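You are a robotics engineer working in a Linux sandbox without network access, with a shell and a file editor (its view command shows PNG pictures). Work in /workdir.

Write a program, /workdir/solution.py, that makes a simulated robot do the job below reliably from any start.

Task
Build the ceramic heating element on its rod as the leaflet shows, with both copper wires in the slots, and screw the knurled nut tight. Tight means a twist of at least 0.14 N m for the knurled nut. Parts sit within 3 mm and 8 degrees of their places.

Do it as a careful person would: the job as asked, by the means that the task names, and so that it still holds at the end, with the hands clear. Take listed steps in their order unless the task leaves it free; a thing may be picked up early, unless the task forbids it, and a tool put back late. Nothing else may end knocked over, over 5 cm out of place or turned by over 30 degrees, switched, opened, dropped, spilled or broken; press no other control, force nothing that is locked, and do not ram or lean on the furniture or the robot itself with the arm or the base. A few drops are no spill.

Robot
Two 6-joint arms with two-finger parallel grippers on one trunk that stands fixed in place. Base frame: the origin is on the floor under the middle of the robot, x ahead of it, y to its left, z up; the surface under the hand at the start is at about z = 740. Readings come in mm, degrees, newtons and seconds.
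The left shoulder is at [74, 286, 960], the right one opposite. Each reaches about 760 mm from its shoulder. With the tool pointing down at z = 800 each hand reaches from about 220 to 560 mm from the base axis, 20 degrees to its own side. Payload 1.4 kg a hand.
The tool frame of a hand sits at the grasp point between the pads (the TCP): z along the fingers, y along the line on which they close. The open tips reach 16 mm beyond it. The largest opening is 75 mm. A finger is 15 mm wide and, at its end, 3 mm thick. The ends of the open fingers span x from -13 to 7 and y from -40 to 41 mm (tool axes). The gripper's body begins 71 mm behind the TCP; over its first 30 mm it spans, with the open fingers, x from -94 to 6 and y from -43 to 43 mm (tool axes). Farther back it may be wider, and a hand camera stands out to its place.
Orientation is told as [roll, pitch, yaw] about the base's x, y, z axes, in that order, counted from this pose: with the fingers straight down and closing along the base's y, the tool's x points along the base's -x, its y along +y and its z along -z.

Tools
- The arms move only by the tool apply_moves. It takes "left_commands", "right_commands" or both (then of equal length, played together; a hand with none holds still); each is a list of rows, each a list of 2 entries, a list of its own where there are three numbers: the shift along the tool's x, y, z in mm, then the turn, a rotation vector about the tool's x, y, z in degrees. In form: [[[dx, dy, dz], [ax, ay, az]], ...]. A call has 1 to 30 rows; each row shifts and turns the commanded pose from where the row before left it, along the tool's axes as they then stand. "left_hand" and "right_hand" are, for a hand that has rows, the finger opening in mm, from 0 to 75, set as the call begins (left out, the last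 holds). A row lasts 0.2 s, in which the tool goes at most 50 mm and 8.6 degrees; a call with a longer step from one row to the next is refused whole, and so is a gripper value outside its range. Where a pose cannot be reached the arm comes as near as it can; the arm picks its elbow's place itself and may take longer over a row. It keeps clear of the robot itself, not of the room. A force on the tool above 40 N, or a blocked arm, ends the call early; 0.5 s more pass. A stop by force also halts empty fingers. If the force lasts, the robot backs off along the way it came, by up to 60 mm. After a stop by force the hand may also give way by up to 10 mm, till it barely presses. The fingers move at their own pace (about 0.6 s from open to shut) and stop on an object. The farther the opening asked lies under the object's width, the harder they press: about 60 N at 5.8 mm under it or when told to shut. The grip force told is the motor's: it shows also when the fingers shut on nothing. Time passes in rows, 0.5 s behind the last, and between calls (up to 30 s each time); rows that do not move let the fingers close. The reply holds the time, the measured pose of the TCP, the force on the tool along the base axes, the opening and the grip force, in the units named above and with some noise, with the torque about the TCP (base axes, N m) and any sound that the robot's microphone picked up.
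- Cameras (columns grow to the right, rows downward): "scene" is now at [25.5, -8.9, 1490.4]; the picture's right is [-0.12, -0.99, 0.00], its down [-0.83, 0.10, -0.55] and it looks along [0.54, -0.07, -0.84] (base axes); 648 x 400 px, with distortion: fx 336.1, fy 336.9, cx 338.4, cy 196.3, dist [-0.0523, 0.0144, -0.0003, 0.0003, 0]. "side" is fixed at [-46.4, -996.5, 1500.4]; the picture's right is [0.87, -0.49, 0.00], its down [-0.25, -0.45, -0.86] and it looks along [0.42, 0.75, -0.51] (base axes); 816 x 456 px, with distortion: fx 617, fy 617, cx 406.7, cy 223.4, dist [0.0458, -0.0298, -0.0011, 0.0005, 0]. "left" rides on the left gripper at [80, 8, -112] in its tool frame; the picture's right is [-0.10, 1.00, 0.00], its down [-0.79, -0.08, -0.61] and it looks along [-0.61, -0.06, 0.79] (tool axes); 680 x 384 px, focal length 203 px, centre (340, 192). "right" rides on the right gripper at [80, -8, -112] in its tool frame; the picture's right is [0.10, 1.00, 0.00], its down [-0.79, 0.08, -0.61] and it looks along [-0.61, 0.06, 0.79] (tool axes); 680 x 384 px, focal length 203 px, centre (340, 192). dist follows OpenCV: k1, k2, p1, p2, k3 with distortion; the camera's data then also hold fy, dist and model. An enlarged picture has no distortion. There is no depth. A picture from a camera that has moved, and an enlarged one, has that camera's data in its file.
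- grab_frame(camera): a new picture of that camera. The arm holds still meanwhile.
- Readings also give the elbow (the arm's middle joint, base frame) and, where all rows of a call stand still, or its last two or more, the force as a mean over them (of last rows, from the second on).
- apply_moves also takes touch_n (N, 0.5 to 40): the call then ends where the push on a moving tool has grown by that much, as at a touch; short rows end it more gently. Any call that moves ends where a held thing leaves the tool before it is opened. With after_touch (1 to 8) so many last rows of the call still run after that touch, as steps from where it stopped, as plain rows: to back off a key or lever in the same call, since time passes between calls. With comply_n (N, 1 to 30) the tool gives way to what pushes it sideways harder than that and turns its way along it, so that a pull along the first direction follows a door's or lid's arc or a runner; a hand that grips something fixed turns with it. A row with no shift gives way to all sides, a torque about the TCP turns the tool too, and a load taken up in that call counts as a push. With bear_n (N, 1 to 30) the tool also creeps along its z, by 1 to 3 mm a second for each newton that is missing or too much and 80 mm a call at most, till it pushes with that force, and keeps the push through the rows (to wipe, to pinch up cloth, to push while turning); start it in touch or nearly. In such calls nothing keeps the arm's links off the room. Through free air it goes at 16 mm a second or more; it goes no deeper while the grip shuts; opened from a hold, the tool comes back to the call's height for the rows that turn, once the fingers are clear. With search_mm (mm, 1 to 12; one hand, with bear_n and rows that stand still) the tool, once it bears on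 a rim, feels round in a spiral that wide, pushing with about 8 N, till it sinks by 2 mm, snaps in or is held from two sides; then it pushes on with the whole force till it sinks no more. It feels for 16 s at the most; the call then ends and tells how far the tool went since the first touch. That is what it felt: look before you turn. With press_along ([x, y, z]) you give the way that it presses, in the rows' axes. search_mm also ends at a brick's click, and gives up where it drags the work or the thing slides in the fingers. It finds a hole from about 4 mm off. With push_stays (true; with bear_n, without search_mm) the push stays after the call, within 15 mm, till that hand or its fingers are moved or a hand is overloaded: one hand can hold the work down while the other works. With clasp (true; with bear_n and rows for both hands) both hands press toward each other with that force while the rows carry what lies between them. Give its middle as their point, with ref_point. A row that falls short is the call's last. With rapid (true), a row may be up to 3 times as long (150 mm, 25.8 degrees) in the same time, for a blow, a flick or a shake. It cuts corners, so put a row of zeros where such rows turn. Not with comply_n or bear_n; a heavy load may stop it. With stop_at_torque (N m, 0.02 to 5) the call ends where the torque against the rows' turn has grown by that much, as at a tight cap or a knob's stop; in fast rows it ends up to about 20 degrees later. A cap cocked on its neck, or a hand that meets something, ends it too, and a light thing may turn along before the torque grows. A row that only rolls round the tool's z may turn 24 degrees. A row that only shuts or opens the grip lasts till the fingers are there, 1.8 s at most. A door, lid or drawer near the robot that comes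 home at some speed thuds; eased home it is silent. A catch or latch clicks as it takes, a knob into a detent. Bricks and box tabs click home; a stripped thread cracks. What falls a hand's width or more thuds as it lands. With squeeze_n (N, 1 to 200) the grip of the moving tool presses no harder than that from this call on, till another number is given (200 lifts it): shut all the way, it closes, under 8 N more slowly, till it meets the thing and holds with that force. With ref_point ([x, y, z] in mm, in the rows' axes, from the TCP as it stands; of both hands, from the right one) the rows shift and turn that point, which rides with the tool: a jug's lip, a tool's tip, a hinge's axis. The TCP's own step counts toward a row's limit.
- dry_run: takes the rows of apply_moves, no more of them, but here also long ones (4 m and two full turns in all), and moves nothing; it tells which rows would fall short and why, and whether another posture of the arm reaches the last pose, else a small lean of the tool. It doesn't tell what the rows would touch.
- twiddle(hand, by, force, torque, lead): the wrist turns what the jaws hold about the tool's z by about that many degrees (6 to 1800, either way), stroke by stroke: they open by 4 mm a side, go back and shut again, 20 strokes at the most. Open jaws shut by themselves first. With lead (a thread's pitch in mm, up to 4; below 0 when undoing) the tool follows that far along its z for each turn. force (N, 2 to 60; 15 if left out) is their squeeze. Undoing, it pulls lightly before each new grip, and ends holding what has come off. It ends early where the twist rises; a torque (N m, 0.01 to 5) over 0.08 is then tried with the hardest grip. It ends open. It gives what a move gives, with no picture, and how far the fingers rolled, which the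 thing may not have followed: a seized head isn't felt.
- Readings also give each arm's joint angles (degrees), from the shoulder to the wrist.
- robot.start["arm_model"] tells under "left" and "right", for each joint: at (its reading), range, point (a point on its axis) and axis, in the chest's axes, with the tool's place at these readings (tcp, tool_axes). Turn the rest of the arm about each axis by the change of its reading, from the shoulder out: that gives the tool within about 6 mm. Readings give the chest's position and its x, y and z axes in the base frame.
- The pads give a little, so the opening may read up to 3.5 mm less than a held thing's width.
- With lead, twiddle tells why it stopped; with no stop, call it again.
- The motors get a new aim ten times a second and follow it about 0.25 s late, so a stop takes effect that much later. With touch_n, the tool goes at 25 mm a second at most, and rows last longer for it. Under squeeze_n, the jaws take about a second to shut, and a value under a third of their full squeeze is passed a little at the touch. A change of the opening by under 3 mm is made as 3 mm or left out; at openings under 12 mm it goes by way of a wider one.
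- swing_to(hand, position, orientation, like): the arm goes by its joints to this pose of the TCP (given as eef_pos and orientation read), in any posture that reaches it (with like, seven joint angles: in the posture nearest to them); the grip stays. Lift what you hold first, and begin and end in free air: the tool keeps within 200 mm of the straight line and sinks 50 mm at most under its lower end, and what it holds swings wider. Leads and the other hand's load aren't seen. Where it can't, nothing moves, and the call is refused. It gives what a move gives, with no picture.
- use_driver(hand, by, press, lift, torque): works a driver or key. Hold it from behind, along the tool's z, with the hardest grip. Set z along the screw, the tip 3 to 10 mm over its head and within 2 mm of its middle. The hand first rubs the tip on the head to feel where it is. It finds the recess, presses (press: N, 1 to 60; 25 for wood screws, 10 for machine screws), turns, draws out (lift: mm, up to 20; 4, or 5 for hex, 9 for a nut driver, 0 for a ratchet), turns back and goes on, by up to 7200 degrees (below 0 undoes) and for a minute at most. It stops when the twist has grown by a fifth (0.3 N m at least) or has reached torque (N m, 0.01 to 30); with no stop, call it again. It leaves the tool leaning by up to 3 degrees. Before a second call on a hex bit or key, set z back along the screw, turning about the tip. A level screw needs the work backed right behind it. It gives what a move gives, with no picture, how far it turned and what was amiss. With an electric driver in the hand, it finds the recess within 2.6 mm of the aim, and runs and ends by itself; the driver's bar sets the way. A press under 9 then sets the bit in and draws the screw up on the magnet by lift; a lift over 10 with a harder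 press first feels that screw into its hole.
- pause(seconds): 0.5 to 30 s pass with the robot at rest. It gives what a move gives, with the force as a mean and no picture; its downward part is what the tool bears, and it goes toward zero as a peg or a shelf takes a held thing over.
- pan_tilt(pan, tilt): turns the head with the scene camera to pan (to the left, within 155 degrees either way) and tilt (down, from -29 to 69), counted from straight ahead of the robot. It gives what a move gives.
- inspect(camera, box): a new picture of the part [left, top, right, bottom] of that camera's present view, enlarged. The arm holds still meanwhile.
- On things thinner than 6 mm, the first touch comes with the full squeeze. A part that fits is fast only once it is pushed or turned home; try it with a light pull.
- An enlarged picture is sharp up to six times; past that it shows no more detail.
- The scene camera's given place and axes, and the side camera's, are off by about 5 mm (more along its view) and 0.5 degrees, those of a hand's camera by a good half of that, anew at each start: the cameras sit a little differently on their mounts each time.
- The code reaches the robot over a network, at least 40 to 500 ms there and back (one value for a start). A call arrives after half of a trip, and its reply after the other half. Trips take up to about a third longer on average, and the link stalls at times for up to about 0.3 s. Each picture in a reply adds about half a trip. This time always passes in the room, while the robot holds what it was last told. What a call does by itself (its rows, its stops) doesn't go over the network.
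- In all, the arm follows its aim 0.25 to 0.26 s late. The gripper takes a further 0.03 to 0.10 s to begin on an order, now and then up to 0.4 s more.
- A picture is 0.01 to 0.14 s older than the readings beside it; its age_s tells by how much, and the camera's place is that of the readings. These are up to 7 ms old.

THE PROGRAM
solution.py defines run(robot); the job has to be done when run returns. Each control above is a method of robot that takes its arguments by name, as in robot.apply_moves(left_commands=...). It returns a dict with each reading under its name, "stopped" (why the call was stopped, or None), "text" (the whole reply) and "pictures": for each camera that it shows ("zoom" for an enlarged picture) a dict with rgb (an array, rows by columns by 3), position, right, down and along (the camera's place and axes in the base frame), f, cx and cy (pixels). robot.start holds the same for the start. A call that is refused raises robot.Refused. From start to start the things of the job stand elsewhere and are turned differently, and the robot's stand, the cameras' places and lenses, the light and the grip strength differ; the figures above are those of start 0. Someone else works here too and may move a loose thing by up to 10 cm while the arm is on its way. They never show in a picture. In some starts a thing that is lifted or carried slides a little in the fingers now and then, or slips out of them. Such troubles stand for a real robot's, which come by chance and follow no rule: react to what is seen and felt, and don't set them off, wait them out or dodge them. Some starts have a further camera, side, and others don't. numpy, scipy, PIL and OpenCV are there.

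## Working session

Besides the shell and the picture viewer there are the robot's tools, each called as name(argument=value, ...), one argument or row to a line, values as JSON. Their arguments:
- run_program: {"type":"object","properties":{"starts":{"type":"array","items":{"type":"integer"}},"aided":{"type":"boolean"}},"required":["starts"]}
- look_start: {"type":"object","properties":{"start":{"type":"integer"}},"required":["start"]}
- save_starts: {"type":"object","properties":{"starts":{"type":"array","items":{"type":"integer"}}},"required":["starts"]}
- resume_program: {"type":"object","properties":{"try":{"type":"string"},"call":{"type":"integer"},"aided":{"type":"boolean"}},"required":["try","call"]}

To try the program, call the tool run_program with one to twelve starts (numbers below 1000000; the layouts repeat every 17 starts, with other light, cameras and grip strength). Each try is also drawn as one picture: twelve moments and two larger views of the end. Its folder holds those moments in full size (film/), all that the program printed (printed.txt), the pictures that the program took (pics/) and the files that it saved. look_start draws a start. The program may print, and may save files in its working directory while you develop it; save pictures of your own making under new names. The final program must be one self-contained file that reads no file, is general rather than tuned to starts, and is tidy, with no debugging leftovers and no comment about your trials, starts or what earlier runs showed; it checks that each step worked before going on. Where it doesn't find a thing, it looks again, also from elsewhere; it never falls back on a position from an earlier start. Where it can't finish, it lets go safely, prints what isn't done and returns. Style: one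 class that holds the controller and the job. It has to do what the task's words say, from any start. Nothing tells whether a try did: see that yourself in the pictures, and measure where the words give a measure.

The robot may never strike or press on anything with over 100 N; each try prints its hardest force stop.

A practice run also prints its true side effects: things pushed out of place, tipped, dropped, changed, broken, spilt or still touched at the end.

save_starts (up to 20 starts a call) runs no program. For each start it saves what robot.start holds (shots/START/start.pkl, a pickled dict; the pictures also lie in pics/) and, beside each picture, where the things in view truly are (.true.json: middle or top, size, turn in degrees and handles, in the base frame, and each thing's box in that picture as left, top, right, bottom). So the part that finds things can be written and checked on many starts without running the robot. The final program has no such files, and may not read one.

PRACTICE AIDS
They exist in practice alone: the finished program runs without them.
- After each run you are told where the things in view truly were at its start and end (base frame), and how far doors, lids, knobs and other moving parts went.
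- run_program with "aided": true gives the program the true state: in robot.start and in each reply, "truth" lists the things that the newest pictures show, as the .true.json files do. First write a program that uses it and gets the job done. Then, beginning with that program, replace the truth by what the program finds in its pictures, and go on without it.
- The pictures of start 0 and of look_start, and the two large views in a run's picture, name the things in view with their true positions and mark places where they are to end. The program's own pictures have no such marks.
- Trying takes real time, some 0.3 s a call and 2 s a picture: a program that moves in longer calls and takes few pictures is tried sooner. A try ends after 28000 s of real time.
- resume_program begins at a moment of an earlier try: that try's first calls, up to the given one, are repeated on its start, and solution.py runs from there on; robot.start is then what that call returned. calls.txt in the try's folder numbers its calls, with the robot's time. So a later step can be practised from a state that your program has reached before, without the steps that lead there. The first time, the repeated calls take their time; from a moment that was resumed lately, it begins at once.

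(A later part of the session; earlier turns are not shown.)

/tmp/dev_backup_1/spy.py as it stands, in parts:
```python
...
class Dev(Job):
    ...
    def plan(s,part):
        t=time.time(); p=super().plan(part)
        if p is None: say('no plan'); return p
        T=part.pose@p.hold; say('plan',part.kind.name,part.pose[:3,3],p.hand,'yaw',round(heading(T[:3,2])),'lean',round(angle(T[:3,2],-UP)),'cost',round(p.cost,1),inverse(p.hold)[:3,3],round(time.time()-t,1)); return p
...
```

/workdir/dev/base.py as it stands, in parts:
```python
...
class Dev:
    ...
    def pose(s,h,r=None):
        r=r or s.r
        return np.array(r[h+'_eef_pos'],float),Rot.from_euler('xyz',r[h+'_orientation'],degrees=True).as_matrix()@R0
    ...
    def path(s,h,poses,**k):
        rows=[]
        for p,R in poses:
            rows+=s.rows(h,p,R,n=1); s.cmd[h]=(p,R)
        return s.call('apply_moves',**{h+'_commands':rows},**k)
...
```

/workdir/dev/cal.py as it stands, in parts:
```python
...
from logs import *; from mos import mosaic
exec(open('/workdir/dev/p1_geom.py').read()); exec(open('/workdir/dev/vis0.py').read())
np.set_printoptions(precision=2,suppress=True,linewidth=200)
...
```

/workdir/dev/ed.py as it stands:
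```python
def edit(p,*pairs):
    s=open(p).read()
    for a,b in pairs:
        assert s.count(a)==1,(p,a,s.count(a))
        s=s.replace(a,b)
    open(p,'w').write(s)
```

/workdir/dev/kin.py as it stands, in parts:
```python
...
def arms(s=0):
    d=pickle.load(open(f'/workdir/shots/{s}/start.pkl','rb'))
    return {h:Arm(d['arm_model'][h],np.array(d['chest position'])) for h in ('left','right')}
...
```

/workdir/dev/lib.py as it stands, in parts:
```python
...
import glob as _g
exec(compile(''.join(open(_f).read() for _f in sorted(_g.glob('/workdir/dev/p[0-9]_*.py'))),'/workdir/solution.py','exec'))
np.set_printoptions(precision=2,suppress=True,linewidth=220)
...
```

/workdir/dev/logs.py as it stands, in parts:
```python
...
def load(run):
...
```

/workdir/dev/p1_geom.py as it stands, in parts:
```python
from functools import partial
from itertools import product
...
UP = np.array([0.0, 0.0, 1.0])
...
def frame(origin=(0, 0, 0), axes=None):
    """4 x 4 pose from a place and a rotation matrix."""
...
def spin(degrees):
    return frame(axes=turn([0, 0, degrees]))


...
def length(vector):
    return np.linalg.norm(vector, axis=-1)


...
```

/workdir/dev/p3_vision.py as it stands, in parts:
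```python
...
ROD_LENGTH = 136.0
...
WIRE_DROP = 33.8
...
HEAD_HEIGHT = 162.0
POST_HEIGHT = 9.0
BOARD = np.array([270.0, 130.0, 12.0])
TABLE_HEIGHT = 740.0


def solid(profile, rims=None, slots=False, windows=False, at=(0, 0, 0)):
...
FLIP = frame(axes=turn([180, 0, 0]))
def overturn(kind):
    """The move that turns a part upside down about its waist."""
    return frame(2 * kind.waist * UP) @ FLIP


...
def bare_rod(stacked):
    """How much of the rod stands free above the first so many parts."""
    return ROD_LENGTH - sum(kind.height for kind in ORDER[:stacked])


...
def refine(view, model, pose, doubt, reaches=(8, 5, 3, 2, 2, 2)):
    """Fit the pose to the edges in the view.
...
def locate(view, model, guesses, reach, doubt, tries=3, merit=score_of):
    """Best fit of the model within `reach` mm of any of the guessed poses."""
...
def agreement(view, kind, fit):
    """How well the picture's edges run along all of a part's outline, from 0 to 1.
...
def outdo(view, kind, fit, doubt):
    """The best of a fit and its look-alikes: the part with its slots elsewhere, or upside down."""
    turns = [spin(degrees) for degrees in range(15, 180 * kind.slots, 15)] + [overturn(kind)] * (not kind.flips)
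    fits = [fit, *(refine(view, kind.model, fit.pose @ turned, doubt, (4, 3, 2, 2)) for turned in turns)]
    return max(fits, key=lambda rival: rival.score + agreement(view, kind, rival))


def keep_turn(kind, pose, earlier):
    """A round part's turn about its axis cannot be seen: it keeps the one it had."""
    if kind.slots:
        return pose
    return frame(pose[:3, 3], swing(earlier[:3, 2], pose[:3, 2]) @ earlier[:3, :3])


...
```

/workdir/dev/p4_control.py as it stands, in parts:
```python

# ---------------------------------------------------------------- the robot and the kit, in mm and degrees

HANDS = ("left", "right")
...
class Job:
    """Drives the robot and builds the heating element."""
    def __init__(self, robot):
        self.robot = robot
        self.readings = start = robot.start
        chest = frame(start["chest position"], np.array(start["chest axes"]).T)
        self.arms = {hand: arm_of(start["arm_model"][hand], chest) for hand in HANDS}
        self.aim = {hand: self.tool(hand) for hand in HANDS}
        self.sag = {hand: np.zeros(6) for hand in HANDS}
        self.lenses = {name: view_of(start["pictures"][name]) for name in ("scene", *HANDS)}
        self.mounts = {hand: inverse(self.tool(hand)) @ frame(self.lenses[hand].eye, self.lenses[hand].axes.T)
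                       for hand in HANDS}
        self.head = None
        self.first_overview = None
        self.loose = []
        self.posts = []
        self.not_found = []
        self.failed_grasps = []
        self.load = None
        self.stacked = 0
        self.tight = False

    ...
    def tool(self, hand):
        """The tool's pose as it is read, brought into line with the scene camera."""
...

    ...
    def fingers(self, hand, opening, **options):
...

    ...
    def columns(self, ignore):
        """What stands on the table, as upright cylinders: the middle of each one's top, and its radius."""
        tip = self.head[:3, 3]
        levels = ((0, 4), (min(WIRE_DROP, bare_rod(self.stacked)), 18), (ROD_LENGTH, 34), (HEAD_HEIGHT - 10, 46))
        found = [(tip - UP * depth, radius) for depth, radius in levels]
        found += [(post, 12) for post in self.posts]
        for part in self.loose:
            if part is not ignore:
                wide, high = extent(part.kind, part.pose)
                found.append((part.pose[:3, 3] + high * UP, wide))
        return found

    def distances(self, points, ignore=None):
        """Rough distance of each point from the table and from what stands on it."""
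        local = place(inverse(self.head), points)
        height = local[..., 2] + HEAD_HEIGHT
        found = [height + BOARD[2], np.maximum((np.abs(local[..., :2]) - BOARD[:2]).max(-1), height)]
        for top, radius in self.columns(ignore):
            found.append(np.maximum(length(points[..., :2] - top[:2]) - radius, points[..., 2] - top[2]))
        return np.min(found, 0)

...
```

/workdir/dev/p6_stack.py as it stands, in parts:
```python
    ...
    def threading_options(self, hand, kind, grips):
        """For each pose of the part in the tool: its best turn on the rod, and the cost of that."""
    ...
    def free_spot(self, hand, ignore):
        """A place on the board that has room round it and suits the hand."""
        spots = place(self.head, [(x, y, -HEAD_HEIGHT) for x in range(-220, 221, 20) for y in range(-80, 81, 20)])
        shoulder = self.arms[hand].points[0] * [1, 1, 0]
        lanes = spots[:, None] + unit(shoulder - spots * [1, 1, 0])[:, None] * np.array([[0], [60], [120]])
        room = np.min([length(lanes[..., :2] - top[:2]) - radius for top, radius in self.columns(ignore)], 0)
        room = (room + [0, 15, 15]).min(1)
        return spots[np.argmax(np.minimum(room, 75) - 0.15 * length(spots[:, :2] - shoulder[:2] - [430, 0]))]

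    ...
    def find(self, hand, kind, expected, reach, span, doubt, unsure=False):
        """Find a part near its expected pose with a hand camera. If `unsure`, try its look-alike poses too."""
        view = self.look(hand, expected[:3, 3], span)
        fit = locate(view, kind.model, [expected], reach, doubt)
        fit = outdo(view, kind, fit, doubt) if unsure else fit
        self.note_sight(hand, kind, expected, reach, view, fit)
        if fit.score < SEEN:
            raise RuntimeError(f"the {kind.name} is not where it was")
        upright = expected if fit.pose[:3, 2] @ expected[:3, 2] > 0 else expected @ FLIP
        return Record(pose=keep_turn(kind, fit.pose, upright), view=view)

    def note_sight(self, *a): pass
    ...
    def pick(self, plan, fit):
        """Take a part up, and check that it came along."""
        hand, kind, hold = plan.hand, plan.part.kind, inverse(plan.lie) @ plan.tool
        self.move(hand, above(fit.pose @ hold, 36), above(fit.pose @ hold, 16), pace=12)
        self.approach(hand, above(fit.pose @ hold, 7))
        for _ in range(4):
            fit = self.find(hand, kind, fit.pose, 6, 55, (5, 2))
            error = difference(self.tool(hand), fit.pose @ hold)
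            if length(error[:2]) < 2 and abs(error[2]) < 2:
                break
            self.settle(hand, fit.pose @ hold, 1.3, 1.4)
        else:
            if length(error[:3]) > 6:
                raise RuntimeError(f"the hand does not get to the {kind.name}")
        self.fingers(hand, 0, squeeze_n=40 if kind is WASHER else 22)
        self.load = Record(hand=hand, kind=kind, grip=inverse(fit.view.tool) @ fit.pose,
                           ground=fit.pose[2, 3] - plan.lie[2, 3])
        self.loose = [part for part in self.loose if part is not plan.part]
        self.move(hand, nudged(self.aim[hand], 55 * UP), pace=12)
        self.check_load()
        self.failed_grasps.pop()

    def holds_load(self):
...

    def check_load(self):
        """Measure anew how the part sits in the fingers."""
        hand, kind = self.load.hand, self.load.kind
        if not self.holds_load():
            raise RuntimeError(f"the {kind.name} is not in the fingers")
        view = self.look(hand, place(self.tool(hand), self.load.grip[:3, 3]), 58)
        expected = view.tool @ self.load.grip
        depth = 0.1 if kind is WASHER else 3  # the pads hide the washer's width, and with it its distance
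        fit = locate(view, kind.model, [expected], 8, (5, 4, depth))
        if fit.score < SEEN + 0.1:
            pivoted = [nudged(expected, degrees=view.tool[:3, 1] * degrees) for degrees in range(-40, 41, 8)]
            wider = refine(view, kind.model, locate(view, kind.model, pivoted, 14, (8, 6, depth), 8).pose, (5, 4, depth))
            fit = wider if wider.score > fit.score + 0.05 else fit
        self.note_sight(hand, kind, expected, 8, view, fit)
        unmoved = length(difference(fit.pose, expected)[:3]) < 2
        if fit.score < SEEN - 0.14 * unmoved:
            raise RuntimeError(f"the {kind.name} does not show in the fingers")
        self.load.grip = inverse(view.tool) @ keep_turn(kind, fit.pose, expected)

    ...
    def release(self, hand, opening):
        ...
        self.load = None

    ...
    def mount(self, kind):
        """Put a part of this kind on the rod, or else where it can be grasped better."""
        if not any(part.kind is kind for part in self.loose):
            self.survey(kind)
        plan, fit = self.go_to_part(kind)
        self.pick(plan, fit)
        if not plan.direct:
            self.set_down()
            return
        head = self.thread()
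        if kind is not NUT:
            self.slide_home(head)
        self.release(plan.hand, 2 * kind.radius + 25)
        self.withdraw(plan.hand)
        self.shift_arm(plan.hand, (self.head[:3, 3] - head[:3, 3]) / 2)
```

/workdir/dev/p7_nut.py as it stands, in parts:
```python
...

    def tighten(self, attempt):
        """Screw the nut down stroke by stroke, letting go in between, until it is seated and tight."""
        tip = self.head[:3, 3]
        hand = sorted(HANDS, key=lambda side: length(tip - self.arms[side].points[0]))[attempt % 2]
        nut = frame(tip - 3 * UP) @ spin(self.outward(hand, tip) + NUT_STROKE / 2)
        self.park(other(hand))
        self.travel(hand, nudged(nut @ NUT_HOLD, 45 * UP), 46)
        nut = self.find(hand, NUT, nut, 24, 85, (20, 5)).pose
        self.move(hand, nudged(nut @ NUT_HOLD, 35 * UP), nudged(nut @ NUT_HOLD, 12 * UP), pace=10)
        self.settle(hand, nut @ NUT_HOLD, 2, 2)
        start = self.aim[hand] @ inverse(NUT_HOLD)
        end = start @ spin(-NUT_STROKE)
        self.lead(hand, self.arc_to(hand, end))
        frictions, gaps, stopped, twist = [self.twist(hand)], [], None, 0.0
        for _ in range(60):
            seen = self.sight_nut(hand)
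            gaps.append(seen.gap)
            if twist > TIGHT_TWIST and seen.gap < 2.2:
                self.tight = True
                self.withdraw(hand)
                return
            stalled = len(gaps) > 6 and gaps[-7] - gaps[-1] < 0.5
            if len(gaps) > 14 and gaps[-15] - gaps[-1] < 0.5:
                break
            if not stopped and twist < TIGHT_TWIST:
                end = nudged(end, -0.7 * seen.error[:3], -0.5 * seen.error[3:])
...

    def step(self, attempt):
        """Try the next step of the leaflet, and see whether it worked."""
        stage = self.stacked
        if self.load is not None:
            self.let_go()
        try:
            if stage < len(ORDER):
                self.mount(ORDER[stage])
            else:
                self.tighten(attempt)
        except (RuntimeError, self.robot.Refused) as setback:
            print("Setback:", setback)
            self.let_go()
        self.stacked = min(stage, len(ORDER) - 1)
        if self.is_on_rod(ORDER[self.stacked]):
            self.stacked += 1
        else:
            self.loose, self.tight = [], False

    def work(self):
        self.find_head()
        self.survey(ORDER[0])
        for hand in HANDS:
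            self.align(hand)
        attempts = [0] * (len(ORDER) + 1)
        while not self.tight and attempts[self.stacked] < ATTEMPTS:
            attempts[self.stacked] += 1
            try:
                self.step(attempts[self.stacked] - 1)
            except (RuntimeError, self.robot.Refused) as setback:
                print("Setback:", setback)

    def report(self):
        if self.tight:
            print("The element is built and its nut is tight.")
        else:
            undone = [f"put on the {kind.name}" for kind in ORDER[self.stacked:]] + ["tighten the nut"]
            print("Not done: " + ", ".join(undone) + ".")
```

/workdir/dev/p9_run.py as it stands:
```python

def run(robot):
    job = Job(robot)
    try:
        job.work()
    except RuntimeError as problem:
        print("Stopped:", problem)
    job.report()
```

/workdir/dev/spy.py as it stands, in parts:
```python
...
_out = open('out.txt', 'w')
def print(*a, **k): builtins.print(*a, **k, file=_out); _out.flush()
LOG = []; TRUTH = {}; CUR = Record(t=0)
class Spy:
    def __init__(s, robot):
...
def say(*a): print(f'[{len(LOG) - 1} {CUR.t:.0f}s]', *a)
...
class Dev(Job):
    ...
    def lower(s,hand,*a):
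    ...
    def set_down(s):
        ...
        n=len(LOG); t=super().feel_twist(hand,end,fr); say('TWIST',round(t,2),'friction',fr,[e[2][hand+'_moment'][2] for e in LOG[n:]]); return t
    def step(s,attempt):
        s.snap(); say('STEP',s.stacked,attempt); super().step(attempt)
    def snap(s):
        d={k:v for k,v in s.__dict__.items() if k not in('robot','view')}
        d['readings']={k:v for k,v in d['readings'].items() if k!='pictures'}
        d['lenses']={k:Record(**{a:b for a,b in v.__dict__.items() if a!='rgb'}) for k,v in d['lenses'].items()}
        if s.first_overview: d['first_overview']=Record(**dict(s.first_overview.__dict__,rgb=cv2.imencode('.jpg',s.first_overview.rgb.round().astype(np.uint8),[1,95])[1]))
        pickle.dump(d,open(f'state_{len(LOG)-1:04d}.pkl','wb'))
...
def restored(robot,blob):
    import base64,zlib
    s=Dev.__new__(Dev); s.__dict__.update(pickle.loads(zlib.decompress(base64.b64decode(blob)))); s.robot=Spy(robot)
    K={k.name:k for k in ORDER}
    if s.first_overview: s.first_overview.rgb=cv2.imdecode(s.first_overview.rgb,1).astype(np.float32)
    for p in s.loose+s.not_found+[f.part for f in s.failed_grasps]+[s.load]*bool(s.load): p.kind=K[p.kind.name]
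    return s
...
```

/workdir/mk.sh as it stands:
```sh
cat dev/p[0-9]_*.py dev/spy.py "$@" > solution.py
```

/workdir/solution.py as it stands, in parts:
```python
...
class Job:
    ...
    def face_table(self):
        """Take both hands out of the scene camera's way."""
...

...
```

```bash
cd /workdir && python3 - <<'E'
import sys; sys.path.insert(0,'dev')
from ed import edit
edit('dev/p1_geom.py',('from functools import partial','''"""Builds a ceramic heating element: stacks its parts on the rod and screws the knurled nut tight.

The scene camera finds the parts. The hands' cameras fit the parts' known shapes to the edges in enlarged
pictures, so that grasping and threading go by what is seen, not by the arms' readings.
Lengths are in mm and angles in degrees; poses are 4 x 4 matrices in the base frame.
"""

from functools import partial'''))
edit('dev/p3_vision.py',
('''    turns = [spin(degrees) for degrees in range(15, 180 * kind.slots, 15)] + [overturn(kind)] * (not kind.flips)
    fits = [fit, *(refine(view, kind.model, fit.pose @ turned, doubt, (4, 3, 2, 2)) for turned in turns)]
    return max(fits, key=lambda rival: rival.score + agreement(view, kind, rival))
''','''    rivals = [refine(view, kind.model, fit.pose @ spin(degrees), doubt, (4, 3, 2, 2))
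              for degrees in range(15, 180 * kind.slots, 15)]
    if not kind.flips:
        rivals.append(locate(view, kind.model, [fit.pose @ overturn(kind)], 5, doubt))
    return max([fit, *rivals], key=lambda rival: rival.score + (1 if kind.slots else 3) * agreement(view, kind, rival))
'''),
('''BOARD = np.array([270.0, 130.0, 12.0])
''','''BOARD = np.array([270.0, 130.0, 12.0])
# The table, the board, the head's holder and its base: half length, half width, and height above the board.
SLABS = np.array([(np.inf, np.inf, -BOARD[2]), (*BOARD[:2], 0), (33, 33, 12), (24.5, 24.5, HEAD_HEIGHT - ROD_LENGTH)])
'''))
edit('dev/p4_control.py',
('''        levels = ((0, 4), (min(WIRE_DROP, bare_rod(self.stacked)), 18), (ROD_LENGTH, 34), (HEAD_HEIGHT - 10, 46))
        found = [(tip - UP * depth, radius) for depth, radius in levels]
''','''        found = [(tip, 4), (tip - UP * min(WIRE_DROP, bare_rod(self.stacked)), 18)]
'''),
('''        found = [height + BOARD[2], np.maximum((np.abs(local[..., :2]) - BOARD[:2]).max(-1), height)]
''','''        found = [np.maximum((np.abs(local[..., :2]) - slab[:2]).max(-1), height - slab[2]) for slab in SLABS]
'''),
('the robot and the kit, in mm and degrees','the robot and the job'))
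edit('dev/p6_stack.py',
('''        room = np.min([length(lanes[..., :2] - top[:2]) - radius for top, radius in self.columns(ignore)], 0)
''','''        things = [*self.columns(ignore), (self.head[:3, 3], length(SLABS[2, :2]))]
        room = np.min([length(lanes[..., :2] - top[:2]) - radius for top, radius in things], 0)
'''),
('''        upright = expected if fit.pose[:3, 2] @ expected[:3, 2] > 0 else expected @ FLIP
        return Record(pose=keep_turn(kind, fit.pose, upright), view=view)
''','''        return Record(pose=keep_turn(kind, fit.pose, expected), view=view)
'''),
('''        self.check_load()
        self.failed_grasps.pop()
''','''        self.check_load(unsure=not kind.flips)
        self.failed_grasps.pop()
'''),
('''    def check_load(self):
        """Measure anew how the part sits in the fingers."""''','''    def check_load(self, unsure=False):
        """Measure anew how the part sits in the fingers. If `unsure`, try its look-alike poses too."""'''),
('''            wider = refine(view, kind.model, locate(view, kind.model, pivoted, 14, (8, 6, depth), 8).pose, (5, 4, depth))
            fit = wider if wider.score > fit.score + 0.05 else fit
''','''            wider = locate(view, kind.model, pivoted, 14, (8, 6, depth), 8)
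            wider = refine(view, kind.model, wider.pose, (5, 4, depth))
            fit = wider if wider.score > fit.score + 0.05 else fit
        fit = outdo(view, kind, fit, (5, 4, depth)) if unsure else fit
'''),
('''        if not plan.direct:
            self.set_down()
''','''        if self.threading_options(plan.hand, kind, self.load.grip)[1][0] > (60 if plan.direct else 4):
            self.set_down()
'''))
edit('dev/p7_nut.py',
('''    def tighten(self, attempt):''','''    def tighten(self):'''),
('''        hand = sorted(HANDS, key=lambda side: length(tip - self.arms[side].points[0]))[attempt % 2]
''','''        hand = min(HANDS, key=lambda side: length(tip - self.arms[side].points[0]))
'''),
('seen.gap < 2.2:','-1.5 < seen.gap < 2.2:'),
('''    def step(self, attempt):''','''    def step(self):'''),
('self.tighten(attempt)','self.tighten()'),
('self.step(attempts[self.stacked] - 1)','self.step()'),
('''    def report(self):''','''    def give_up(self):
        """Leave nothing in the fingers, and take the hands out of the work."""
        if self.holds_load():
            hand, kind = self.load.hand, self.load.kind
            self.lower(hand, self.tool(hand)[2, 3] - TABLE_HEIGHT, 10)
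            self.release(hand, 2 * kind.radius + 14)
        self.face_table()

    def report(self):'''))
open('dev/p9_run.py','w').write('''

def run(robot):
    job = Job(robot)
    for phase in (job.work, job.give_up):
        try:
            phase()
        except (RuntimeError, robot.Refused) as problem:
            print("Stopped:", problem)
    job.report()
'''.replace('job.give_up','job.stand_clear'))
edit('dev/p7_nut.py',('def give_up','def stand_clear'))
edit('dev/spy.py',('''    def step(s,attempt):
        s.snap(); say('STEP',s.stacked,attempt); super().step(attempt)''','''    def step(s):
        s.snap(); say('STEP',s.stacked); super().step()'''))
E
cat > final.py <<'E'
import glob,re
s=''.join(open(f).read() for f in sorted(glob.glob('/workdir/dev/p[0-9]_*.py')))
s=re.sub(r'\n    def note_(fit|seat|rod|sight)\(self, \*a\): pass\n','',s)
s=re.sub(r' +self\.note_(fit|seat|rod|sight)\(.*\)\n','',s)
open('/workdir/solution.py','w').write(s)
compile(s,'solution.py','exec')
for i,l in enumerate(s.split('\n')):
    if len(l)>120: print('LONG',i+1,l[:60])
print(len(s.split('\n')),'lines')
E
python3 final.py; python3 -m pyflakes solution.py 2>&1 | head; (python3 dev/t26.py > /tmp/t26.txt 2>&1 & python3 dev/t11.py > /tmp/t11.txt 2>&1; wait); sed 's/  */ /g' /tmp/t26.txt | grep -E "MISSING|missing|Error|false \[\(" | sed 's/.*false/false/' | cut -c1-200; cat /tmp/t11.txt
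```

```text
1497 lines
python3.13: No module named pyflakes
Still running in the background as job /tmp/bash_jobs.1000/839c7f328fbd (pid 2404).
```

```bash
tail -n +3 /tmp/bash_jobs.1000/839c7f328fbd/stdout | cut -c1-220; grep -c head /tmp/t26.txt; grep head /tmp/t26.txt | sed 's/.*pics/pics/' | tr '\n' ';'
```

```text
false [('acer', 0.44), ('bbin', 0.43), ('bbin', 0.45), ('bbin', 0.39), ('bbin', 0.38), ('bbin', 0.45), ('bbin', 0.41), ('bbin', 0.57)]
false [('acer', 0.44)]
false [('acer', 0.39)]
false [('acer', 0.4), ('bbin', 0.38)]
false [('acer', 0.38), ('bbin', 0.4)]
false [('bbin', 0.39), ('bbin', 0.42), ('bbin', 0.39), ('bbin', 0.4), (' nut', 0.46), ('acer', 0.54), ('bbin', 0.39), ('bbin', 0.4)]
false [('acer', 0.49)]
false [('bbin', 0.44), ('bbin', 0.38), ('acer', 0.54), ('acer', 0.52)]
false [('bbin', 0.39), ('bbin', 0.45), ('bbin', 0.5), ('bbin', 0.43), ('bbin', 0.45), ('bbin', 0.4)]
false [('bbin', 0.4)]
false [('bbin', 0.4), ('bbin', 0.42), ('bbin', 0.41), ('bbin', 0.41)]
false [('bbin', 0.39)]
false [('bbin', 0.4), ('bbin', 0.46), ('bbin', 0.38), ('bbin', 0.38), ('bbin', 0.43)]
0: acer l  -92 34 c5.7 | bbin r  29 46 c0.0 | bbin l  -45 46 c0.2 | bbin r REGRASP 21 42 c15.1 | disc r  -1 46 c0.0 | sher r  19 46 c1.0 |  nut r  60 46 c0.5 | 6
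1: acer l  -94 46 c0.4 | bbin l  -19 46 c0.0 | bbin r  42 46 c0.2 | bbin l  63 46 c0.2 | disc r  58 46 c0.0 | sher r  1 46 c1.0 |  nut r  -61 46 c0.5 | 6
2: acer r  53 46 c0.0 | bbin r  20 46 c0.0 | bbin r  46 46 c0.0 | bbin r  -22 42 c5.4 | disc r  -67 46 c0.0 | sher r  13 46 c1.0 |  nut r  -36 46 c0.5 | 6
3: acer r  -44 42 c2.5 | bbin l  -61 46 c0.0 | bbin l  -44 46 c0.0 | bbin l  58 46 c0.0 | disc r  -2 46 c0.0 | sher l  -58 46 c1.0 |  nut l  10 46 c0.5 | 6
4: acer r  -79 34 c1.9 | bbin l  -57 46 c0.0 | bbin l  68 46 c0.6 | bbin r  59 50 c1.2 | disc r  58 46 c0.0 | sher l  -76 46 c1.0 |  nut l  19 46 c0.5 | 6
5: acer r  30 46 c1.7 | bbin l  -12 46 c0.3 | bbin l  1 42 c1.1 | bbin l REGRASP 0 0 c7.0 | disc r  4 46 c0.0 | sher l  -4 46 c1.0 |  nut r  25 46 c0.5 | 10
6: acer l  -20 46 c0.0 | bbin r  56 46 c0.0 | bbin l  -64 46 c2.5 | bbin l REGRASP 0 0 c7.0 | disc r  -68 46 c0.0 | sher l  -22 46 c1.0 |  nut r  -6 46 c0.5 | 11
7: acer l  -56 46 c0.8 | bbin r  -3 46 c0.0 | bbin l  -70 46 c0.0 | bbin l  6 46 c2.9 | disc r  4 46 c0.0 | sher l  -58 46 c1.0 |  nut l  -83 46 c0.5 | 6
8: acer l  -59 46 c0.3 | bbin l  53 46 c0.0 | bbin l  -25 46 c0.3 | bbin l  40 42 c0.5 | disc r  -8 46 c0.0 | sher r  103 46 c1.0 |  nut l  -110 46 c0.5 | 4
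9: acer l  -80 46 c0.0 | bbin r  17 46 c0.0 | bbin r  34 46 c0.0 | bbin r  42 50 c6.6 | disc r  58 46 c0.0 | sher r  -29 46 c1.0 |  nut r  -80 12 c0.7 | 6
10: acer l  -104 46 c0.5 | bbin l  -87 46 c0.1 | bbin l  15 46 c0.0 | bbin l REGRASP 0 0 c7.0 | disc r  46 46 c0.0 | sher l  -15 46 c1.0 |  nut l  0 46 c0.5 | 15
11: acer r  52 42 c1.4 | bbin r  61 46 c0.0 | bbin l  24 46 c0.7 | bbin r  101 42 c1.3 | disc r  4 46 c0.0 | sher r  -41 46 c1.0 |  nut r  3 46 c0.5 | 6
12: acer r  -44 46 c2.5 | bbin l  71 46 c0.0 | bbin l  32 46 c0.0 | bbin l  86 42 c0.5 | disc l  -28 46 c0.0 | sher r  -18 46 c1.0 |  nut l  -79 46 c0.5 | 6
13: acer l  27 46 c0.3 | bbin r  96 46 c0.7 | bbin l  29 46 c1.5 | bbin r REGRASP 29 42 c7.0 | disc r  -13 46 c0.0 | sher r  31 46 c1.0 |  nut r  -33 46 c0.5 | 7
14: acer l  -33 46 c0.0 | bbin l  -18 46 c0.0 | bbin l  66 46 c0.0 | bbin l REGRASP 53 24 c7.0 | disc r  -2 46 c0.0 | sher l  -10 46 c1.0 |  nut l  -12 46 c0.5 | 11
15: acer l  -24 46 c0.0 | bbin l  39 46 c0.0 | bbin r  15 46 c0.0 | bbin l  -1 42 c1.0 | disc r  51 46 c0.0 | sher r  6 46 c1.0 |  nut r  15 46 c0.5 | 6
16: acer l REGRASP -20 46 c7.9 | bbin l  -49 46 c0.0 | bbin l  -36 46 c0.4 | bbin l REGRASP 0 0 c7.0 | disc r  -2 46 c0.0 | sher r  73 46 c1.0 |  nut r  -11 24 c5.8 | 13
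18
pics 15 fits 42 52.2 s;pics 10 fits 10 15.8 s;pics 6 fits 7 8.8 s;pics 11 fits 12 16.9 s;pics 10 fits 11 15.4 s;pics 14 fits 9 12.9 s;pics 20 fits 76 100.9 s;pics 7 fits 11 12.7 s;pics 13 fits 10 16.1 s;pics 21 fits 25 31.4 s;pics 20 fits 77 86.6 s;pics 20 fits 10 12.4 s;pics 9 fits 11 11.5 s;pics 18 fits 83 92.5 s;pics 10 fits 9 9.5 s;pics 11 fits 12 15.6 s;pics 10 fits 9 9.9 s;pics 16 fits 80 87.8 s;
```

```bash
cd /workdir && python3 - <<'E'
import sys; sys.path.insert(0,'dev')
from ed import edit
edit('dev/p4_control.py',('''        self.robot = robot
''','''        self.robot = robot
        self.setbacks = (RuntimeError, ValueError, IndexError, cv2.error, robot.Refused)
'''))
s=open('dev/p7_nut.py').read().replace('except (RuntimeError, self.robot.Refused) as','except self.setbacks as'); open('dev/p7_nut.py','w').write(s)
edit('dev/p9_run.py',('except (RuntimeError, robot.Refused) as','except job.setbacks as'))
edit('dev/spy.py',("def print(*a, **k): builtins.print(*a, **k, file=_out); _out.flush()","""def print(*a, **k):
    builtins.print(*a, **k, file=_out); _out.flush()
    if len(a) > 1 and isinstance(a[1], Exception) and not isinstance(a[1], RuntimeError): builtins.print(traceback.format_exc(), file=_out)"""),
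("if k not in('robot','view')}","if k not in('robot','view','setbacks')}"),
("s.robot=Spy(robot)\n","s.robot=Spy(robot); s.setbacks=(RuntimeError,ValueError,IndexError,cv2.error,robot.Refused)\n"))
E
sh mk.sh dev/full.py && python3 -c "compile(open('solution.py').read(),'s','exec')" && tar czf bak/run027.tgz dev/p*.py dev/spy.py
```

```text
(no output)
```

run_program(
  starts=[204,214,216,217,218,219,220,205,206,208,209,210],
  aided=true,
)

```text
start 204: the program ran to its end; ended at 806 s after 511 calls; force stops 0; side effects: none; picture: runs/027_start204/film.png
truly, at the start (base frame, mm): cold spacer middle [382.0, 55.0, 760.0], turned 141.0 degrees; wound bobbin middle [493.0, 160.0, 766.0], turned -31.0 degrees; wound bobbin middle [571.0, -28.0, 766.0], turned 73.0 degrees; wound bobbin middle [686.0, -137.0, 757.0], turned -87.0 degrees; end disc middle [550.0, -310.0, 767.0], turned -90.0 degrees; thick washer middle [460.0, -210.0, 763.0], turned -90.0 degrees; knurled nut middle [396.0, -57.0, 759.0], turned -78.0 degrees; element head middle [520.0, -100.0, 833.0], turned -90.0 degrees; element kit board middle [520.0, -100.0, 754.0], turned -90.0 degrees; blue t-shirt middle [472.0, -548.0, 784.0], its own corners (two of the hem, then the upper outer ends) [[378.0, -556.0, 743.0], [482.0, -529.0, 742.0], [391.0, -676.0, 752.0], [403.0, -488.0, 741.0]], the middle of its top edge [582.0, -579.0, 744.0], 12% lying open
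truly, at the end (base frame, mm): cold spacer middle [520.0, -100.0, 789.0], turned -89.0 degrees; wound bobbin middle [519.0, -100.0, 814.0], turned -92.0 degrees; wound bobbin middle [520.0, -99.0, 842.0], turned 89.0 degrees; wound bobbin middle [519.0, -100.0, 870.0], turned -91.0 degrees; end disc middle [519.0, -100.0, 890.0], turned -66.0 degrees; thick washer middle [519.0, -100.0, 898.0], turned -118.0 degrees; knurled nut middle [520.0, -100.0, 908.0], turned -47.0 degrees; blue t-shirt middle [472.0, -548.0, 784.0], its own corners (two of the hem, then the upper outer ends) [[378.0, -556.0, 743.0], [482.0, -529.0, 742.0], [391.0, -676.0, 752.0], [403.0, -488.0, 741.0]], the middle of its top edge [582.0, -579.0, 744.0], 12% lying open

start 214: the program ran to its end; ended at 848 s after 525 calls; force stops 0; side effects: none; picture: runs/027_start214/film.png
truly, at the start (base frame, mm): cold spacer middle [493.0, 83.0, 763.0], turned -6.0 degrees; wound bobbin middle [515.0, 283.0, 761.0], turned 55.0 degrees; wound bobbin middle [485.0, 183.0, 766.0], turned 21.0 degrees; wound bobbin middle [619.0, 214.0, 766.0], turned -43.0 degrees; end disc middle [550.0, -210.0, 767.0], turned -90.0 degrees; thick washer middle [460.0, -110.0, 763.0], turned -90.0 degrees; knurled nut middle [436.0, 20.0, 759.0], turned 94.0 degrees; blue t-shirt middle [472.0, -448.0, 784.0], its own corners (two of the hem, then the upper outer ends) [[378.0, -456.0, 743.0], [482.0, -429.0, 742.0], [391.0, -576.0, 752.0], [403.0, -388.0, 741.0]], the middle of its top edge [582.0, -479.0, 744.0], 12% lying open; folded blue t-shirt middle [381.0, -802.0, 769.0], turned -89.0 degrees; folded blue t-shirt middle [387.0, -798.0, 749.0], turned -91.0 degrees
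truly, at the end (base frame, mm): cold spacer middle [520.0, -1.0, 789.0], turned 94.0 degrees; wound bobbin middle [520.0, -1.0, 870.0], turned -92.0 degrees; wound bobbin middle [521.0, -1.0, 814.0], turned 88.0 degrees; wound bobbin middle [521.0, 0.0, 842.0], turned -92.0 degrees; end disc middle [520.0, -1.0, 890.0], turned -23.0 degrees; thick washer middle [520.0, -1.0, 898.0], turned -121.0 degrees; knurled nut middle [520.0, 0.0, 908.0], turned 139.0 degrees; blue t-shirt middle [472.0, -448.0, 784.0], its own corners (two of the hem, then the upper outer ends) [[378.0, -456.0, 743.0], [482.0, -429.0, 742.0], [391.0, -576.0, 752.0], [403.0, -388.0, 741.0]], the middle of its top edge [582.0, -479.0, 744.0], 12% lying open

start 216: the program ran to its end; ended at 1203 s after 630 calls; force stops 0; side effects: none; picture: runs/027_start216/film.png
truly, at the start (base frame, mm): cold spacer middle [612.0, -145.0, 763.0], turned -179.0 degrees; wound bobbin middle [523.0, 342.0, 766.0], turned -173.0 degrees; wound bobbin middle [414.0, 196.0, 766.0], turned 95.0 degrees; wound bobbin middle [510.0, 410.0, 754.0], turned 21.0 degrees; end disc middle [550.0, -110.0, 767.0], turned -90.0 degrees; thick washer middle [460.0, -10.0, 763.0], turned -90.0 degrees; knurled nut middle [445.0, -136.0, 759.0], turned -7.0 degrees; element head middle [520.0, 100.0, 833.0], turned -90.0 degrees; element kit board middle [520.0, 100.0, 754.0], turned -90.0 degrees; blue t-shirt middle [472.0, -348.0, 784.0], its own corners (two of the hem, then the upper outer ends) [[378.0, -356.0, 743.0], [482.0, -329.0, 742.0], [391.0, -476.0, 752.0], [403.0, -288.0, 741.0]], the middle of its top edge [582.0, -379.0, 744.0], 12% lying open
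truly, at the end (base frame, mm): cold spacer middle [520.0, 99.0, 789.0], turned -93.0 degrees; wound bobbin middle [520.0, 98.0, 814.0], turned 89.0 degrees; wound bobbin middle [521.0, 99.0, 842.0], turned 88.0 degrees; wound bobbin middle [521.0, 99.0, 870.0], turned 87.0 degrees; end disc middle [521.0, 99.0, 890.0], turned -93.0 degrees; thick washer middle [521.0, 99.0, 898.0], turned -116.0 degrees; knurled nut middle [520.0, 99.0, 908.0], turned 71.0 degrees; blue t-shirt middle [472.0, -348.0, 784.0], its own corners (two of the hem, then the upper outer ends) [[378.0, -356.0, 743.0], [482.0, -329.0, 742.0], [391.0, -476.0, 752.0], [403.0, -288.0, 741.0]], the middle of its top edge [582.0, -379.0, 744.0], 12% lying open; folded blue t-shirt middle [381.0, -702.0, 769.0], turned -89.0 degrees; folded blue t-shirt middle [387.0, -698.0, 749.0], turned -91.0 degrees

start 217: the program ran to its end; ended at 893 s after 486 calls; force stops 0; side effects: none; picture: runs/027_start217/film.png
truly, at the start (base frame, mm): cold spacer middle [539.0, 53.0, 763.0], turned 151.0 degrees; wound bobbin middle [508.0, 248.0, 754.0], turned -55.0 degrees; wound bobbin middle [415.0, 189.0, 766.0], turned -143.0 degrees; wound bobbin middle [639.0, -60.0, 766.0], turned 45.0 degrees; end disc middle [550.0, -260.0, 767.0], turned -90.0 degrees; thick washer middle [460.0, -160.0, 763.0], turned -90.0 degrees; knurled nut middle [505.0, -177.0, 759.0], turned 180.0 degrees; blue t-shirt middle [472.0, -498.0, 784.0], its own corners (two of the hem, then the upper outer ends) [[378.0, -506.0, 743.0], [482.0, -479.0, 742.0], [391.0, -626.0, 752.0], [403.0, -438.0, 741.0]], the middle of its top edge [582.0, -529.0, 744.0], 12% lying open; element head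 middle [520.0, -50.0, 833.0], turned -90.0 degrees; element kit board middle [520.0, -50.0, 754.0], turned -90.0 degrees
truly, at the end (base frame, mm): cold spacer middle [520.0, -50.0, 789.0], turned 89.0 degrees; wound bobbin middle [520.0, -50.0, 842.0], turned -89.0 degrees; wound bobbin middle [519.0, -51.0, 814.0], turned 89.0 degrees; wound bobbin middle [519.0, -51.0, 870.0], turned 94.0 degrees; end disc middle [519.0, -51.0, 890.0], turned -116.0 degrees; thick washer middle [519.0, -51.0, 898.0], turned -91.0 degrees; knurled nut middle [520.0, -50.0, 908.0], turned -97.0 degrees; blue t-shirt middle [472.0, -498.0, 784.0], its own corners (two of the hem, then the upper outer ends) [[378.0, -506.0, 743.0], [482.0, -479.0, 742.0], [391.0, -626.0, 752.0], [403.0, -438.0, 741.0]], the middle of its top edge [582.0, -529.0, 744.0], 12% lying open

start 218: the program ran to its end; ended at 974 s after 477 calls; force stops 0; side effects: none; picture: runs/027_start218/film.png
truly, at the start (base frame, mm): cold spacer middle [582.0, 95.0, 763.0], turned 87.0 degrees; wound bobbin middle [632.0, 46.0, 766.0], turned 94.0 degrees; wound bobbin middle [465.0, 260.0, 766.0], turned -172.0 degrees; wound bobbin middle [560.0, 293.0, 754.0], turned 68.0 degrees; end disc middle [550.0, -210.0, 767.0], turned -90.0 degrees; thick washer middle [460.0, -110.0, 763.0], turned -90.0 degrees; knurled nut middle [361.0, -113.0, 747.0], turned -15.0 degrees; element head middle [520.0, 0.0, 833.0], turned -90.0 degrees; element kit board middle [520.0, 0.0, 754.0], turned -90.0 degrees; blue t-shirt middle [472.0, -448.0, 784.0], its own corners (two of the hem, then the upper outer ends) [[378.0, -456.0, 743.0], [482.0, -429.0, 742.0], [391.0, -576.0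, 752.0], [403.0, -388.0, 741.0]], the middle of its top edge [582.0, -479.0, 744.0], 12% lying open
truly, at the end (base frame, mm): cold spacer middle [519.0, 0.0, 789.0], turned 90.0 degrees; wound bobbin middle [519.0, -1.0, 842.0], turned 90.0 degrees; wound bobbin middle [520.0, 1.0, 814.0], turned 90.0 degrees; wound bobbin middle [520.0, -1.0, 870.0], turned 89.0 degrees; end disc middle [520.0, -1.0, 890.0], turned -18.0 degrees; thick washer middle [520.0, -1.0, 898.0], turned -6.0 degrees; knurled nut middle [520.0, 0.0, 908.0], turned 37.0 degrees; blue t-shirt middle [472.0, -448.0, 784.0], its own corners (two of the hem, then the upper outer ends) [[378.0, -456.0, 743.0], [482.0, -429.0, 742.0], [391.0, -576.0, 752.0], [403.0, -388.0, 741.0]], the middle of its top edge [582.0, -479.0, 744.0], 12% lying open

start 219: the program ran to its end; ended at 829 s after 511 calls; force stops 0; side effects: none; picture: runs/027_start219/film.png
truly, at the start (base frame, mm): cold spacer middle [635.0, 111.0, 763.0], turned 39.0 degrees; wound bobbin middle [627.0, -75.0, 766.0], turned 78.0 degrees; wound bobbin middle [474.0, 232.0, 766.0], turned -26.0 degrees; wound bobbin middle [477.0, 336.0, 760.0], turned -81.0 degrees; end disc middle [550.0, -160.0, 767.0], turned -90.0 degrees; thick washer middle [460.0, -60.0, 763.0], turned -90.0 degrees; knurled nut middle [425.0, -3.0, 759.0], turned -110.0 degrees; blue t-shirt middle [472.0, -397.0, 784.0], its own corners (two of the hem, then the upper outer ends) [[378.0, -405.0, 743.0], [482.0, -378.0, 742.0], [391.0, -526.0, 752.0], [403.0, -338.0, 741.0]], the middle of its top edge [582.0, -429.0, 744.0], 12% lying open; element head middle [520.0, 50.0, 833.0], turned -90.0 degrees; element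 kit board middle [520.0, 50.0, 754.0], turned -90.0 degrees; folded blue t-shirt middle [381.0, -752.0, 769.0], turned -89.0 degrees; folded blue t-shirt middle [387.0, -748.0, 749.0], turned -91.0 degrees
truly, at the end (base frame, mm): cold spacer middle [521.0, 50.0, 789.0], turned 90.0 degrees; wound bobbin middle [520.0, 49.0, 814.0], turned 92.0 degrees; wound bobbin middle [520.0, 50.0, 842.0], turned -87.0 degrees; wound bobbin middle [519.0, 50.0, 870.0], turned -87.0 degrees; end disc middle [519.0, 50.0, 890.0], turned -87.0 degrees; thick washer middle [521.0, 50.0, 898.0], turned -157.0 degrees; knurled nut middle [520.0, 50.0, 908.0], turned -105.0 degrees; blue t-shirt middle [472.0, -397.0, 784.0], its own corners (two of the hem, then the upper outer ends) [[378.0, -405.0, 743.0], [482.0, -378.0, 742.0], [391.0, -526.0, 752.0], [403.0, -338.0, 741.0]], the middle of its top edge [582.0, -429.0, 744.0], 12% lying open

start 220: the program ran to its end; ended at 987 s after 599 calls; force stops 0; side effects: none; picture: runs/027_start220/film.png
truly, at the start (base frame, mm): cold spacer middle [659.0, 27.0, 759.0], turned -62.0 degrees; wound bobbin middle [554.0, 206.0, 766.0], turned -111.0 degrees; wound bobbin middle [399.0, 154.0, 766.0], turned 72.0 degrees; wound bobbin middle [468.0, 249.0, 754.0], turned -129.0 degrees; end disc middle [550.0, -260.0, 767.0], turned -90.0 degrees; thick washer middle [460.0, -160.0, 763.0], turned -90.0 degrees; knurled nut middle [496.0, -330.0, 752.0], turned -4.0 degrees; blue t-shirt middle [472.0, -498.0, 784.0], its own corners (two of the hem, then the upper outer ends) [[378.0, -506.0, 743.0], [482.0, -479.0, 742.0], [391.0, -626.0, 752.0], [403.0, -438.0, 741.0]], the middle of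 its top edge [582.0, -529.0, 744.0], 12% lying open; folded blue t-shirt middle [381.0, -852.0, 769.0], turned -89.0 degrees; folded blue t-shirt middle [387.0, -848.0, 749.0], turned -91.0 degrees
truly, at the end (base frame, mm): cold spacer middle [521.0, -51.0, 789.0], turned -90.0 degrees; wound bobbin middle [520.0, -51.0, 842.0], turned -92.0 degrees; wound bobbin middle [520.0, -51.0, 814.0], turned 88.0 degrees; wound bobbin middle [521.0, -51.0, 870.0], turned 86.0 degrees; end disc middle [521.0, -51.0, 890.0], turned -124.0 degrees; thick washer middle [520.0, -51.0, 898.0], turned -146.0 degrees; knurled nut middle [520.0, -50.0, 908.0], turned 180.0 degrees; blue t-shirt middle [472.0, -497.0, 782.0], its own corners (two of the hem, then the upper outer ends) [[378.0, -506.0, 743.0], [482.0, -478.0, 742.0], [392.0, -627.0, 752.0], [403.0, -438.0, 741.0]], the middle of its top edge [582.0, -529.0, 744.0], 12% lying open

start 205: the program ran to its end; ended at 806 s after 493 calls; force stops 0; side effects: none; picture: runs/027_start205/film.png
truly, at the start (base frame, mm): cold spacer middle [503.0, 117.0, 763.0], turned 6.0 degrees; wound bobbin middle [411.0, 176.0, 766.0], turned 101.0 degrees; wound bobbin middle [479.0, 189.0, 766.0], turned 7.0 degrees; wound bobbin middle [569.0, -74.0, 766.0], turned -65.0 degrees; end disc middle [550.0, -210.0, 767.0], turned -90.0 degrees; thick washer middle [460.0, -110.0, 763.0], turned -90.0 degrees; knurled nut middle [509.0, -163.0, 759.0], turned -168.0 degrees; blue t-shirt middle [472.0, -448.0, 784.0], its own corners (two of the hem, then the upper outer ends) [[378.0, -456.0, 743.0], [482.0, -429.0, 742.0], [391.0, -576.0, 752.0], [403.0, -388.0, 741.0]], the middle of its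 top edge [582.0, -479.0, 744.0], 12% lying open; folded blue t-shirt middle [381.0, -802.0, 769.0], turned -89.0 degrees; folded blue t-shirt middle [387.0, -798.0, 749.0], turned -91.0 degrees
truly, at the end (base frame, mm): cold spacer middle [520.0, -1.0, 789.0], turned 87.0 degrees; wound bobbin middle [521.0, 0.0, 814.0], turned 89.0 degrees; wound bobbin middle [521.0, 0.0, 870.0], turned 89.0 degrees; wound bobbin middle [521.0, -1.0, 842.0], turned -91.0 degrees; end disc middle [521.0, 0.0, 890.0], turned -96.0 degrees; thick washer middle [521.0, 0.0, 898.0], turned -146.0 degrees; knurled nut middle [520.0, 0.0, 908.0], turned 158.0 degrees; blue t-shirt middle [472.0, -448.0, 784.0], its own corners (two of the hem, then the upper outer ends) [[378.0, -456.0, 743.0], [482.0, -429.0, 742.0], [391.0, -576.0, 752.0], [403.0, -388.0, 741.0]], the middle of its top edge [582.0, -479.0, 744.0], 12% lying open

start 206: the program ran to its end; ended at 845 s after 500 calls; force stops 0; side effects: none; picture: runs/027_start206/film.png
truly, at the start (base frame, mm): cold spacer middle [513.0, 13.0, 763.0], turned -66.0 degrees; wound bobbin middle [608.0, -222.0, 766.0], turned 89.0 degrees; wound bobbin middle [471.0, 128.0, 766.0], turned 112.0 degrees; wound bobbin middle [625.0, -94.0, 766.0], turned 67.0 degrees; end disc middle [550.0, -310.0, 767.0], turned -90.0 degrees; thick washer middle [460.0, -210.0, 763.0], turned -90.0 degrees; knurled nut middle [394.0, -264.0, 759.0], turned 111.0 degrees; element head middle [520.0, -100.0, 833.0], turned -90.0 degrees; element kit board middle [520.0, -100.0, 754.0], turned -90.0 degrees; blue t-shirt middle [472.0, -548.0, 784.0], its own corners (two of the hem, then the upper outer ends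) [[378.0, -556.0, 743.0], [482.0, -529.0, 742.0], [391.0, -676.0, 752.0], [403.0, -488.0, 741.0]], the middle of its top edge [582.0, -579.0, 744.0], 12% lying open
truly, at the end (base frame, mm): cold spacer middle [519.0, -100.0, 789.0], turned -91.0 degrees; wound bobbin middle [519.0, -100.0, 842.0], turned 89.0 degrees; wound bobbin middle [520.0, -99.0, 814.0], turned 89.0 degrees; wound bobbin middle [519.0, -100.0, 870.0], turned 87.0 degrees; end disc middle [519.0, -100.0, 890.0], turned -128.0 degrees; thick washer middle [519.0, -100.0, 898.0], turned -73.0 degrees; knurled nut middle [520.0, -100.0, 908.0], turned 146.0 degrees; blue t-shirt middle [471.0, -548.0, 784.0], its own corners (two of the hem, then the upper outer ends) [[378.0, -556.0, 743.0], [482.0, -529.0, 742.0], [391.0, -676.0, 752.0], [403.0, -488.0, 741.0]], the middle of its top edge [582.0, -579.0, 744.0], 12% lying open

start 208: the program ran to its end; ended at 909 s after 522 calls; force stops 0; side effects: none; picture: runs/027_start208/film.png
truly, at the start (base frame, mm): cold spacer middle [569.0, -308.0, 751.0], turned -11.0 degrees; wound bobbin middle [573.0, -81.0, 766.0], turned 169.0 degrees; wound bobbin middle [461.0, 229.0, 766.0], turned -165.0 degrees; wound bobbin middle [584.0, 214.0, 766.0], turned 56.0 degrees; end disc middle [550.0, -210.0, 767.0], turned -90.0 degrees; thick washer middle [460.0, -110.0, 763.0], turned -90.0 degrees; knurled nut middle [370.0, -33.0, 747.0], turned 41.0 degrees; blue t-shirt middle [472.0, -448.0, 784.0], its own corners (two of the hem, then the upper outer ends) [[378.0, -456.0, 743.0], [482.0, -429.0, 742.0], [391.0, -576.0, 752.0], [403.0, -388.0, 741.0]], the middle of its top edge [582.0, -479.0, 744.0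], 12% lying open; element head middle [520.0, 0.0, 833.0], turned -90.0 degrees; element kit board middle [520.0, 0.0, 754.0], turned -90.0 degrees
truly, at the end (base frame, mm): cold spacer middle [519.0, -1.0, 789.0], turned 88.0 degrees; wound bobbin middle [520.0, -1.0, 870.0], turned 90.0 degrees; wound bobbin middle [519.0, -1.0, 842.0], turned 90.0 degrees; wound bobbin middle [519.0, 0.0, 814.0], turned 89.0 degrees; end disc middle [520.0, -1.0, 890.0], turned -115.0 degrees; thick washer middle [520.0, -1.0, 898.0], turned -7.0 degrees; knurled nut middle [520.0, 0.0, 908.0], turned 100.0 degrees; blue t-shirt middle [472.0, -448.0, 784.0], its own corners (two of the hem, then the upper outer ends) [[378.0, -456.0, 743.0], [482.0, -429.0, 742.0], [391.0, -576.0, 752.0], [403.0, -388.0, 741.0]], the middle of its top edge [582.0, -479.0, 744.0], 12% lying open

start 209: the program ran to its end; ended at 1134 s after 550 calls; force stops 0; side effects: none; picture: runs/027_start209/film.png
truly, at the start (base frame, mm): cold spacer middle [567.0, -76.0, 763.0], turned 77.0 degrees; wound bobbin middle [467.0, 259.0, 766.0], turned 63.0 degrees; wound bobbin middle [535.0, 290.0, 754.0], turned 109.0 degrees; wound bobbin middle [620.0, 64.0, 766.0], turned 128.0 degrees; end disc middle [550.0, -210.0, 767.0], turned -90.0 degrees; thick washer middle [460.0, -110.0, 763.0], turned -90.0 degrees; knurled nut middle [505.0, -90.0, 759.0], turned 41.0 degrees; element head middle [520.0, 0.0, 833.0], turned -90.0 degrees; element kit board middle [520.0, 0.0, 754.0], turned -90.0 degrees; blue t-shirt middle [472.0, -448.0, 784.0], its own corners (two of the hem, then the upper outer ends) [[378.0, -456.0, 743.0], [482.0, -429.0, 742.0],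 [391.0, -576.0, 752.0], [403.0, -388.0, 741.0]], the middle of its top edge [582.0, -479.0, 744.0], 12% lying open
truly, at the end (base frame, mm): cold spacer middle [520.0, 1.0, 789.0], turned 89.0 degrees; wound bobbin middle [519.0, 0.0, 814.0], turned 89.0 degrees; wound bobbin middle [520.0, 0.0, 870.0], turned 89.0 degrees; wound bobbin middle [520.0, 0.0, 842.0], turned 89.0 degrees; end disc middle [519.0, 0.0, 890.0], turned -90.0 degrees; thick washer middle [519.0, 0.0, 898.0], turned -44.0 degrees; knurled nut middle [520.0, 0.0, 908.0], turned 109.0 degrees; blue t-shirt middle [472.0, -448.0, 784.0], its own corners (two of the hem, then the upper outer ends) [[378.0, -456.0, 743.0], [482.0, -429.0, 742.0], [391.0, -576.0, 752.0], [403.0, -388.0, 741.0]], the middle of its top edge [582.0, -479.0, 744.0], 12% lying open

start 210: the program ran to its end; ended at 1156 s after 538 calls; force stops 0; side effects: none; picture: runs/027_start210/film.png
truly, at the start (base frame, mm): cold spacer middle [409.0, 85.0, 763.0], turned 91.0 degrees; wound bobbin middle [391.0, 189.0, 766.0], turned -62.0 degrees; wound bobbin middle [511.0, 291.0, 754.0], turned 76.0 degrees; wound bobbin middle [597.0, 18.0, 766.0], turned 17.0 degrees; end disc middle [550.0, -210.0, 767.0], turned -90.0 degrees; thick washer middle [460.0, -110.0, 763.0], turned -90.0 degrees; knurled nut middle [420.0, -261.0, 759.0], turned 51.0 degrees; blue t-shirt middle [472.0, -448.0, 784.0], its own corners (two of the hem, then the upper outer ends) [[378.0, -456.0, 743.0], [482.0, -429.0, 742.0], [391.0, -576.0, 752.0], [403.0, -388.0, 741.0]], the middle of its top edge [582.0, -479.0, 744.0], 12% lying open; element head middle [520.0, 0.0, 833.0], turned -90.0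 degrees; element kit board middle [520.0, 0.0, 754.0], turned -90.0 degrees; folded blue t-shirt middle [381.0, -802.0, 769.0], turned -89.0 degrees; folded blue t-shirt middle [387.0, -798.0, 749.0], turned -91.0 degrees
truly, at the end (base frame, mm): cold spacer middle [520.0, 0.0, 789.0], turned 89.0 degrees; wound bobbin middle [520.0, 0.0, 814.0], turned -91.0 degrees; wound bobbin middle [520.0, -1.0, 870.0], turned 91.0 degrees; wound bobbin middle [521.0, 0.0, 842.0], turned 88.0 degrees; end disc middle [520.0, -1.0, 890.0], turned -119.0 degrees; thick washer middle [520.0, -1.0, 898.0], turned -69.0 degrees; knurled nut middle [520.0, 0.0, 908.0], turned 93.0 degrees; blue t-shirt middle [472.0, -447.0, 783.0], its own corners (two of the hem, then the upper outer ends) [[378.0, -456.0, 743.0], [482.0, -429.0, 742.0], [391.0, -577.0, 752.0], [403.0, -388.0, 741.0]], the middle of its top edge [582.0, -479.0, 744.0], 12% lying open
```

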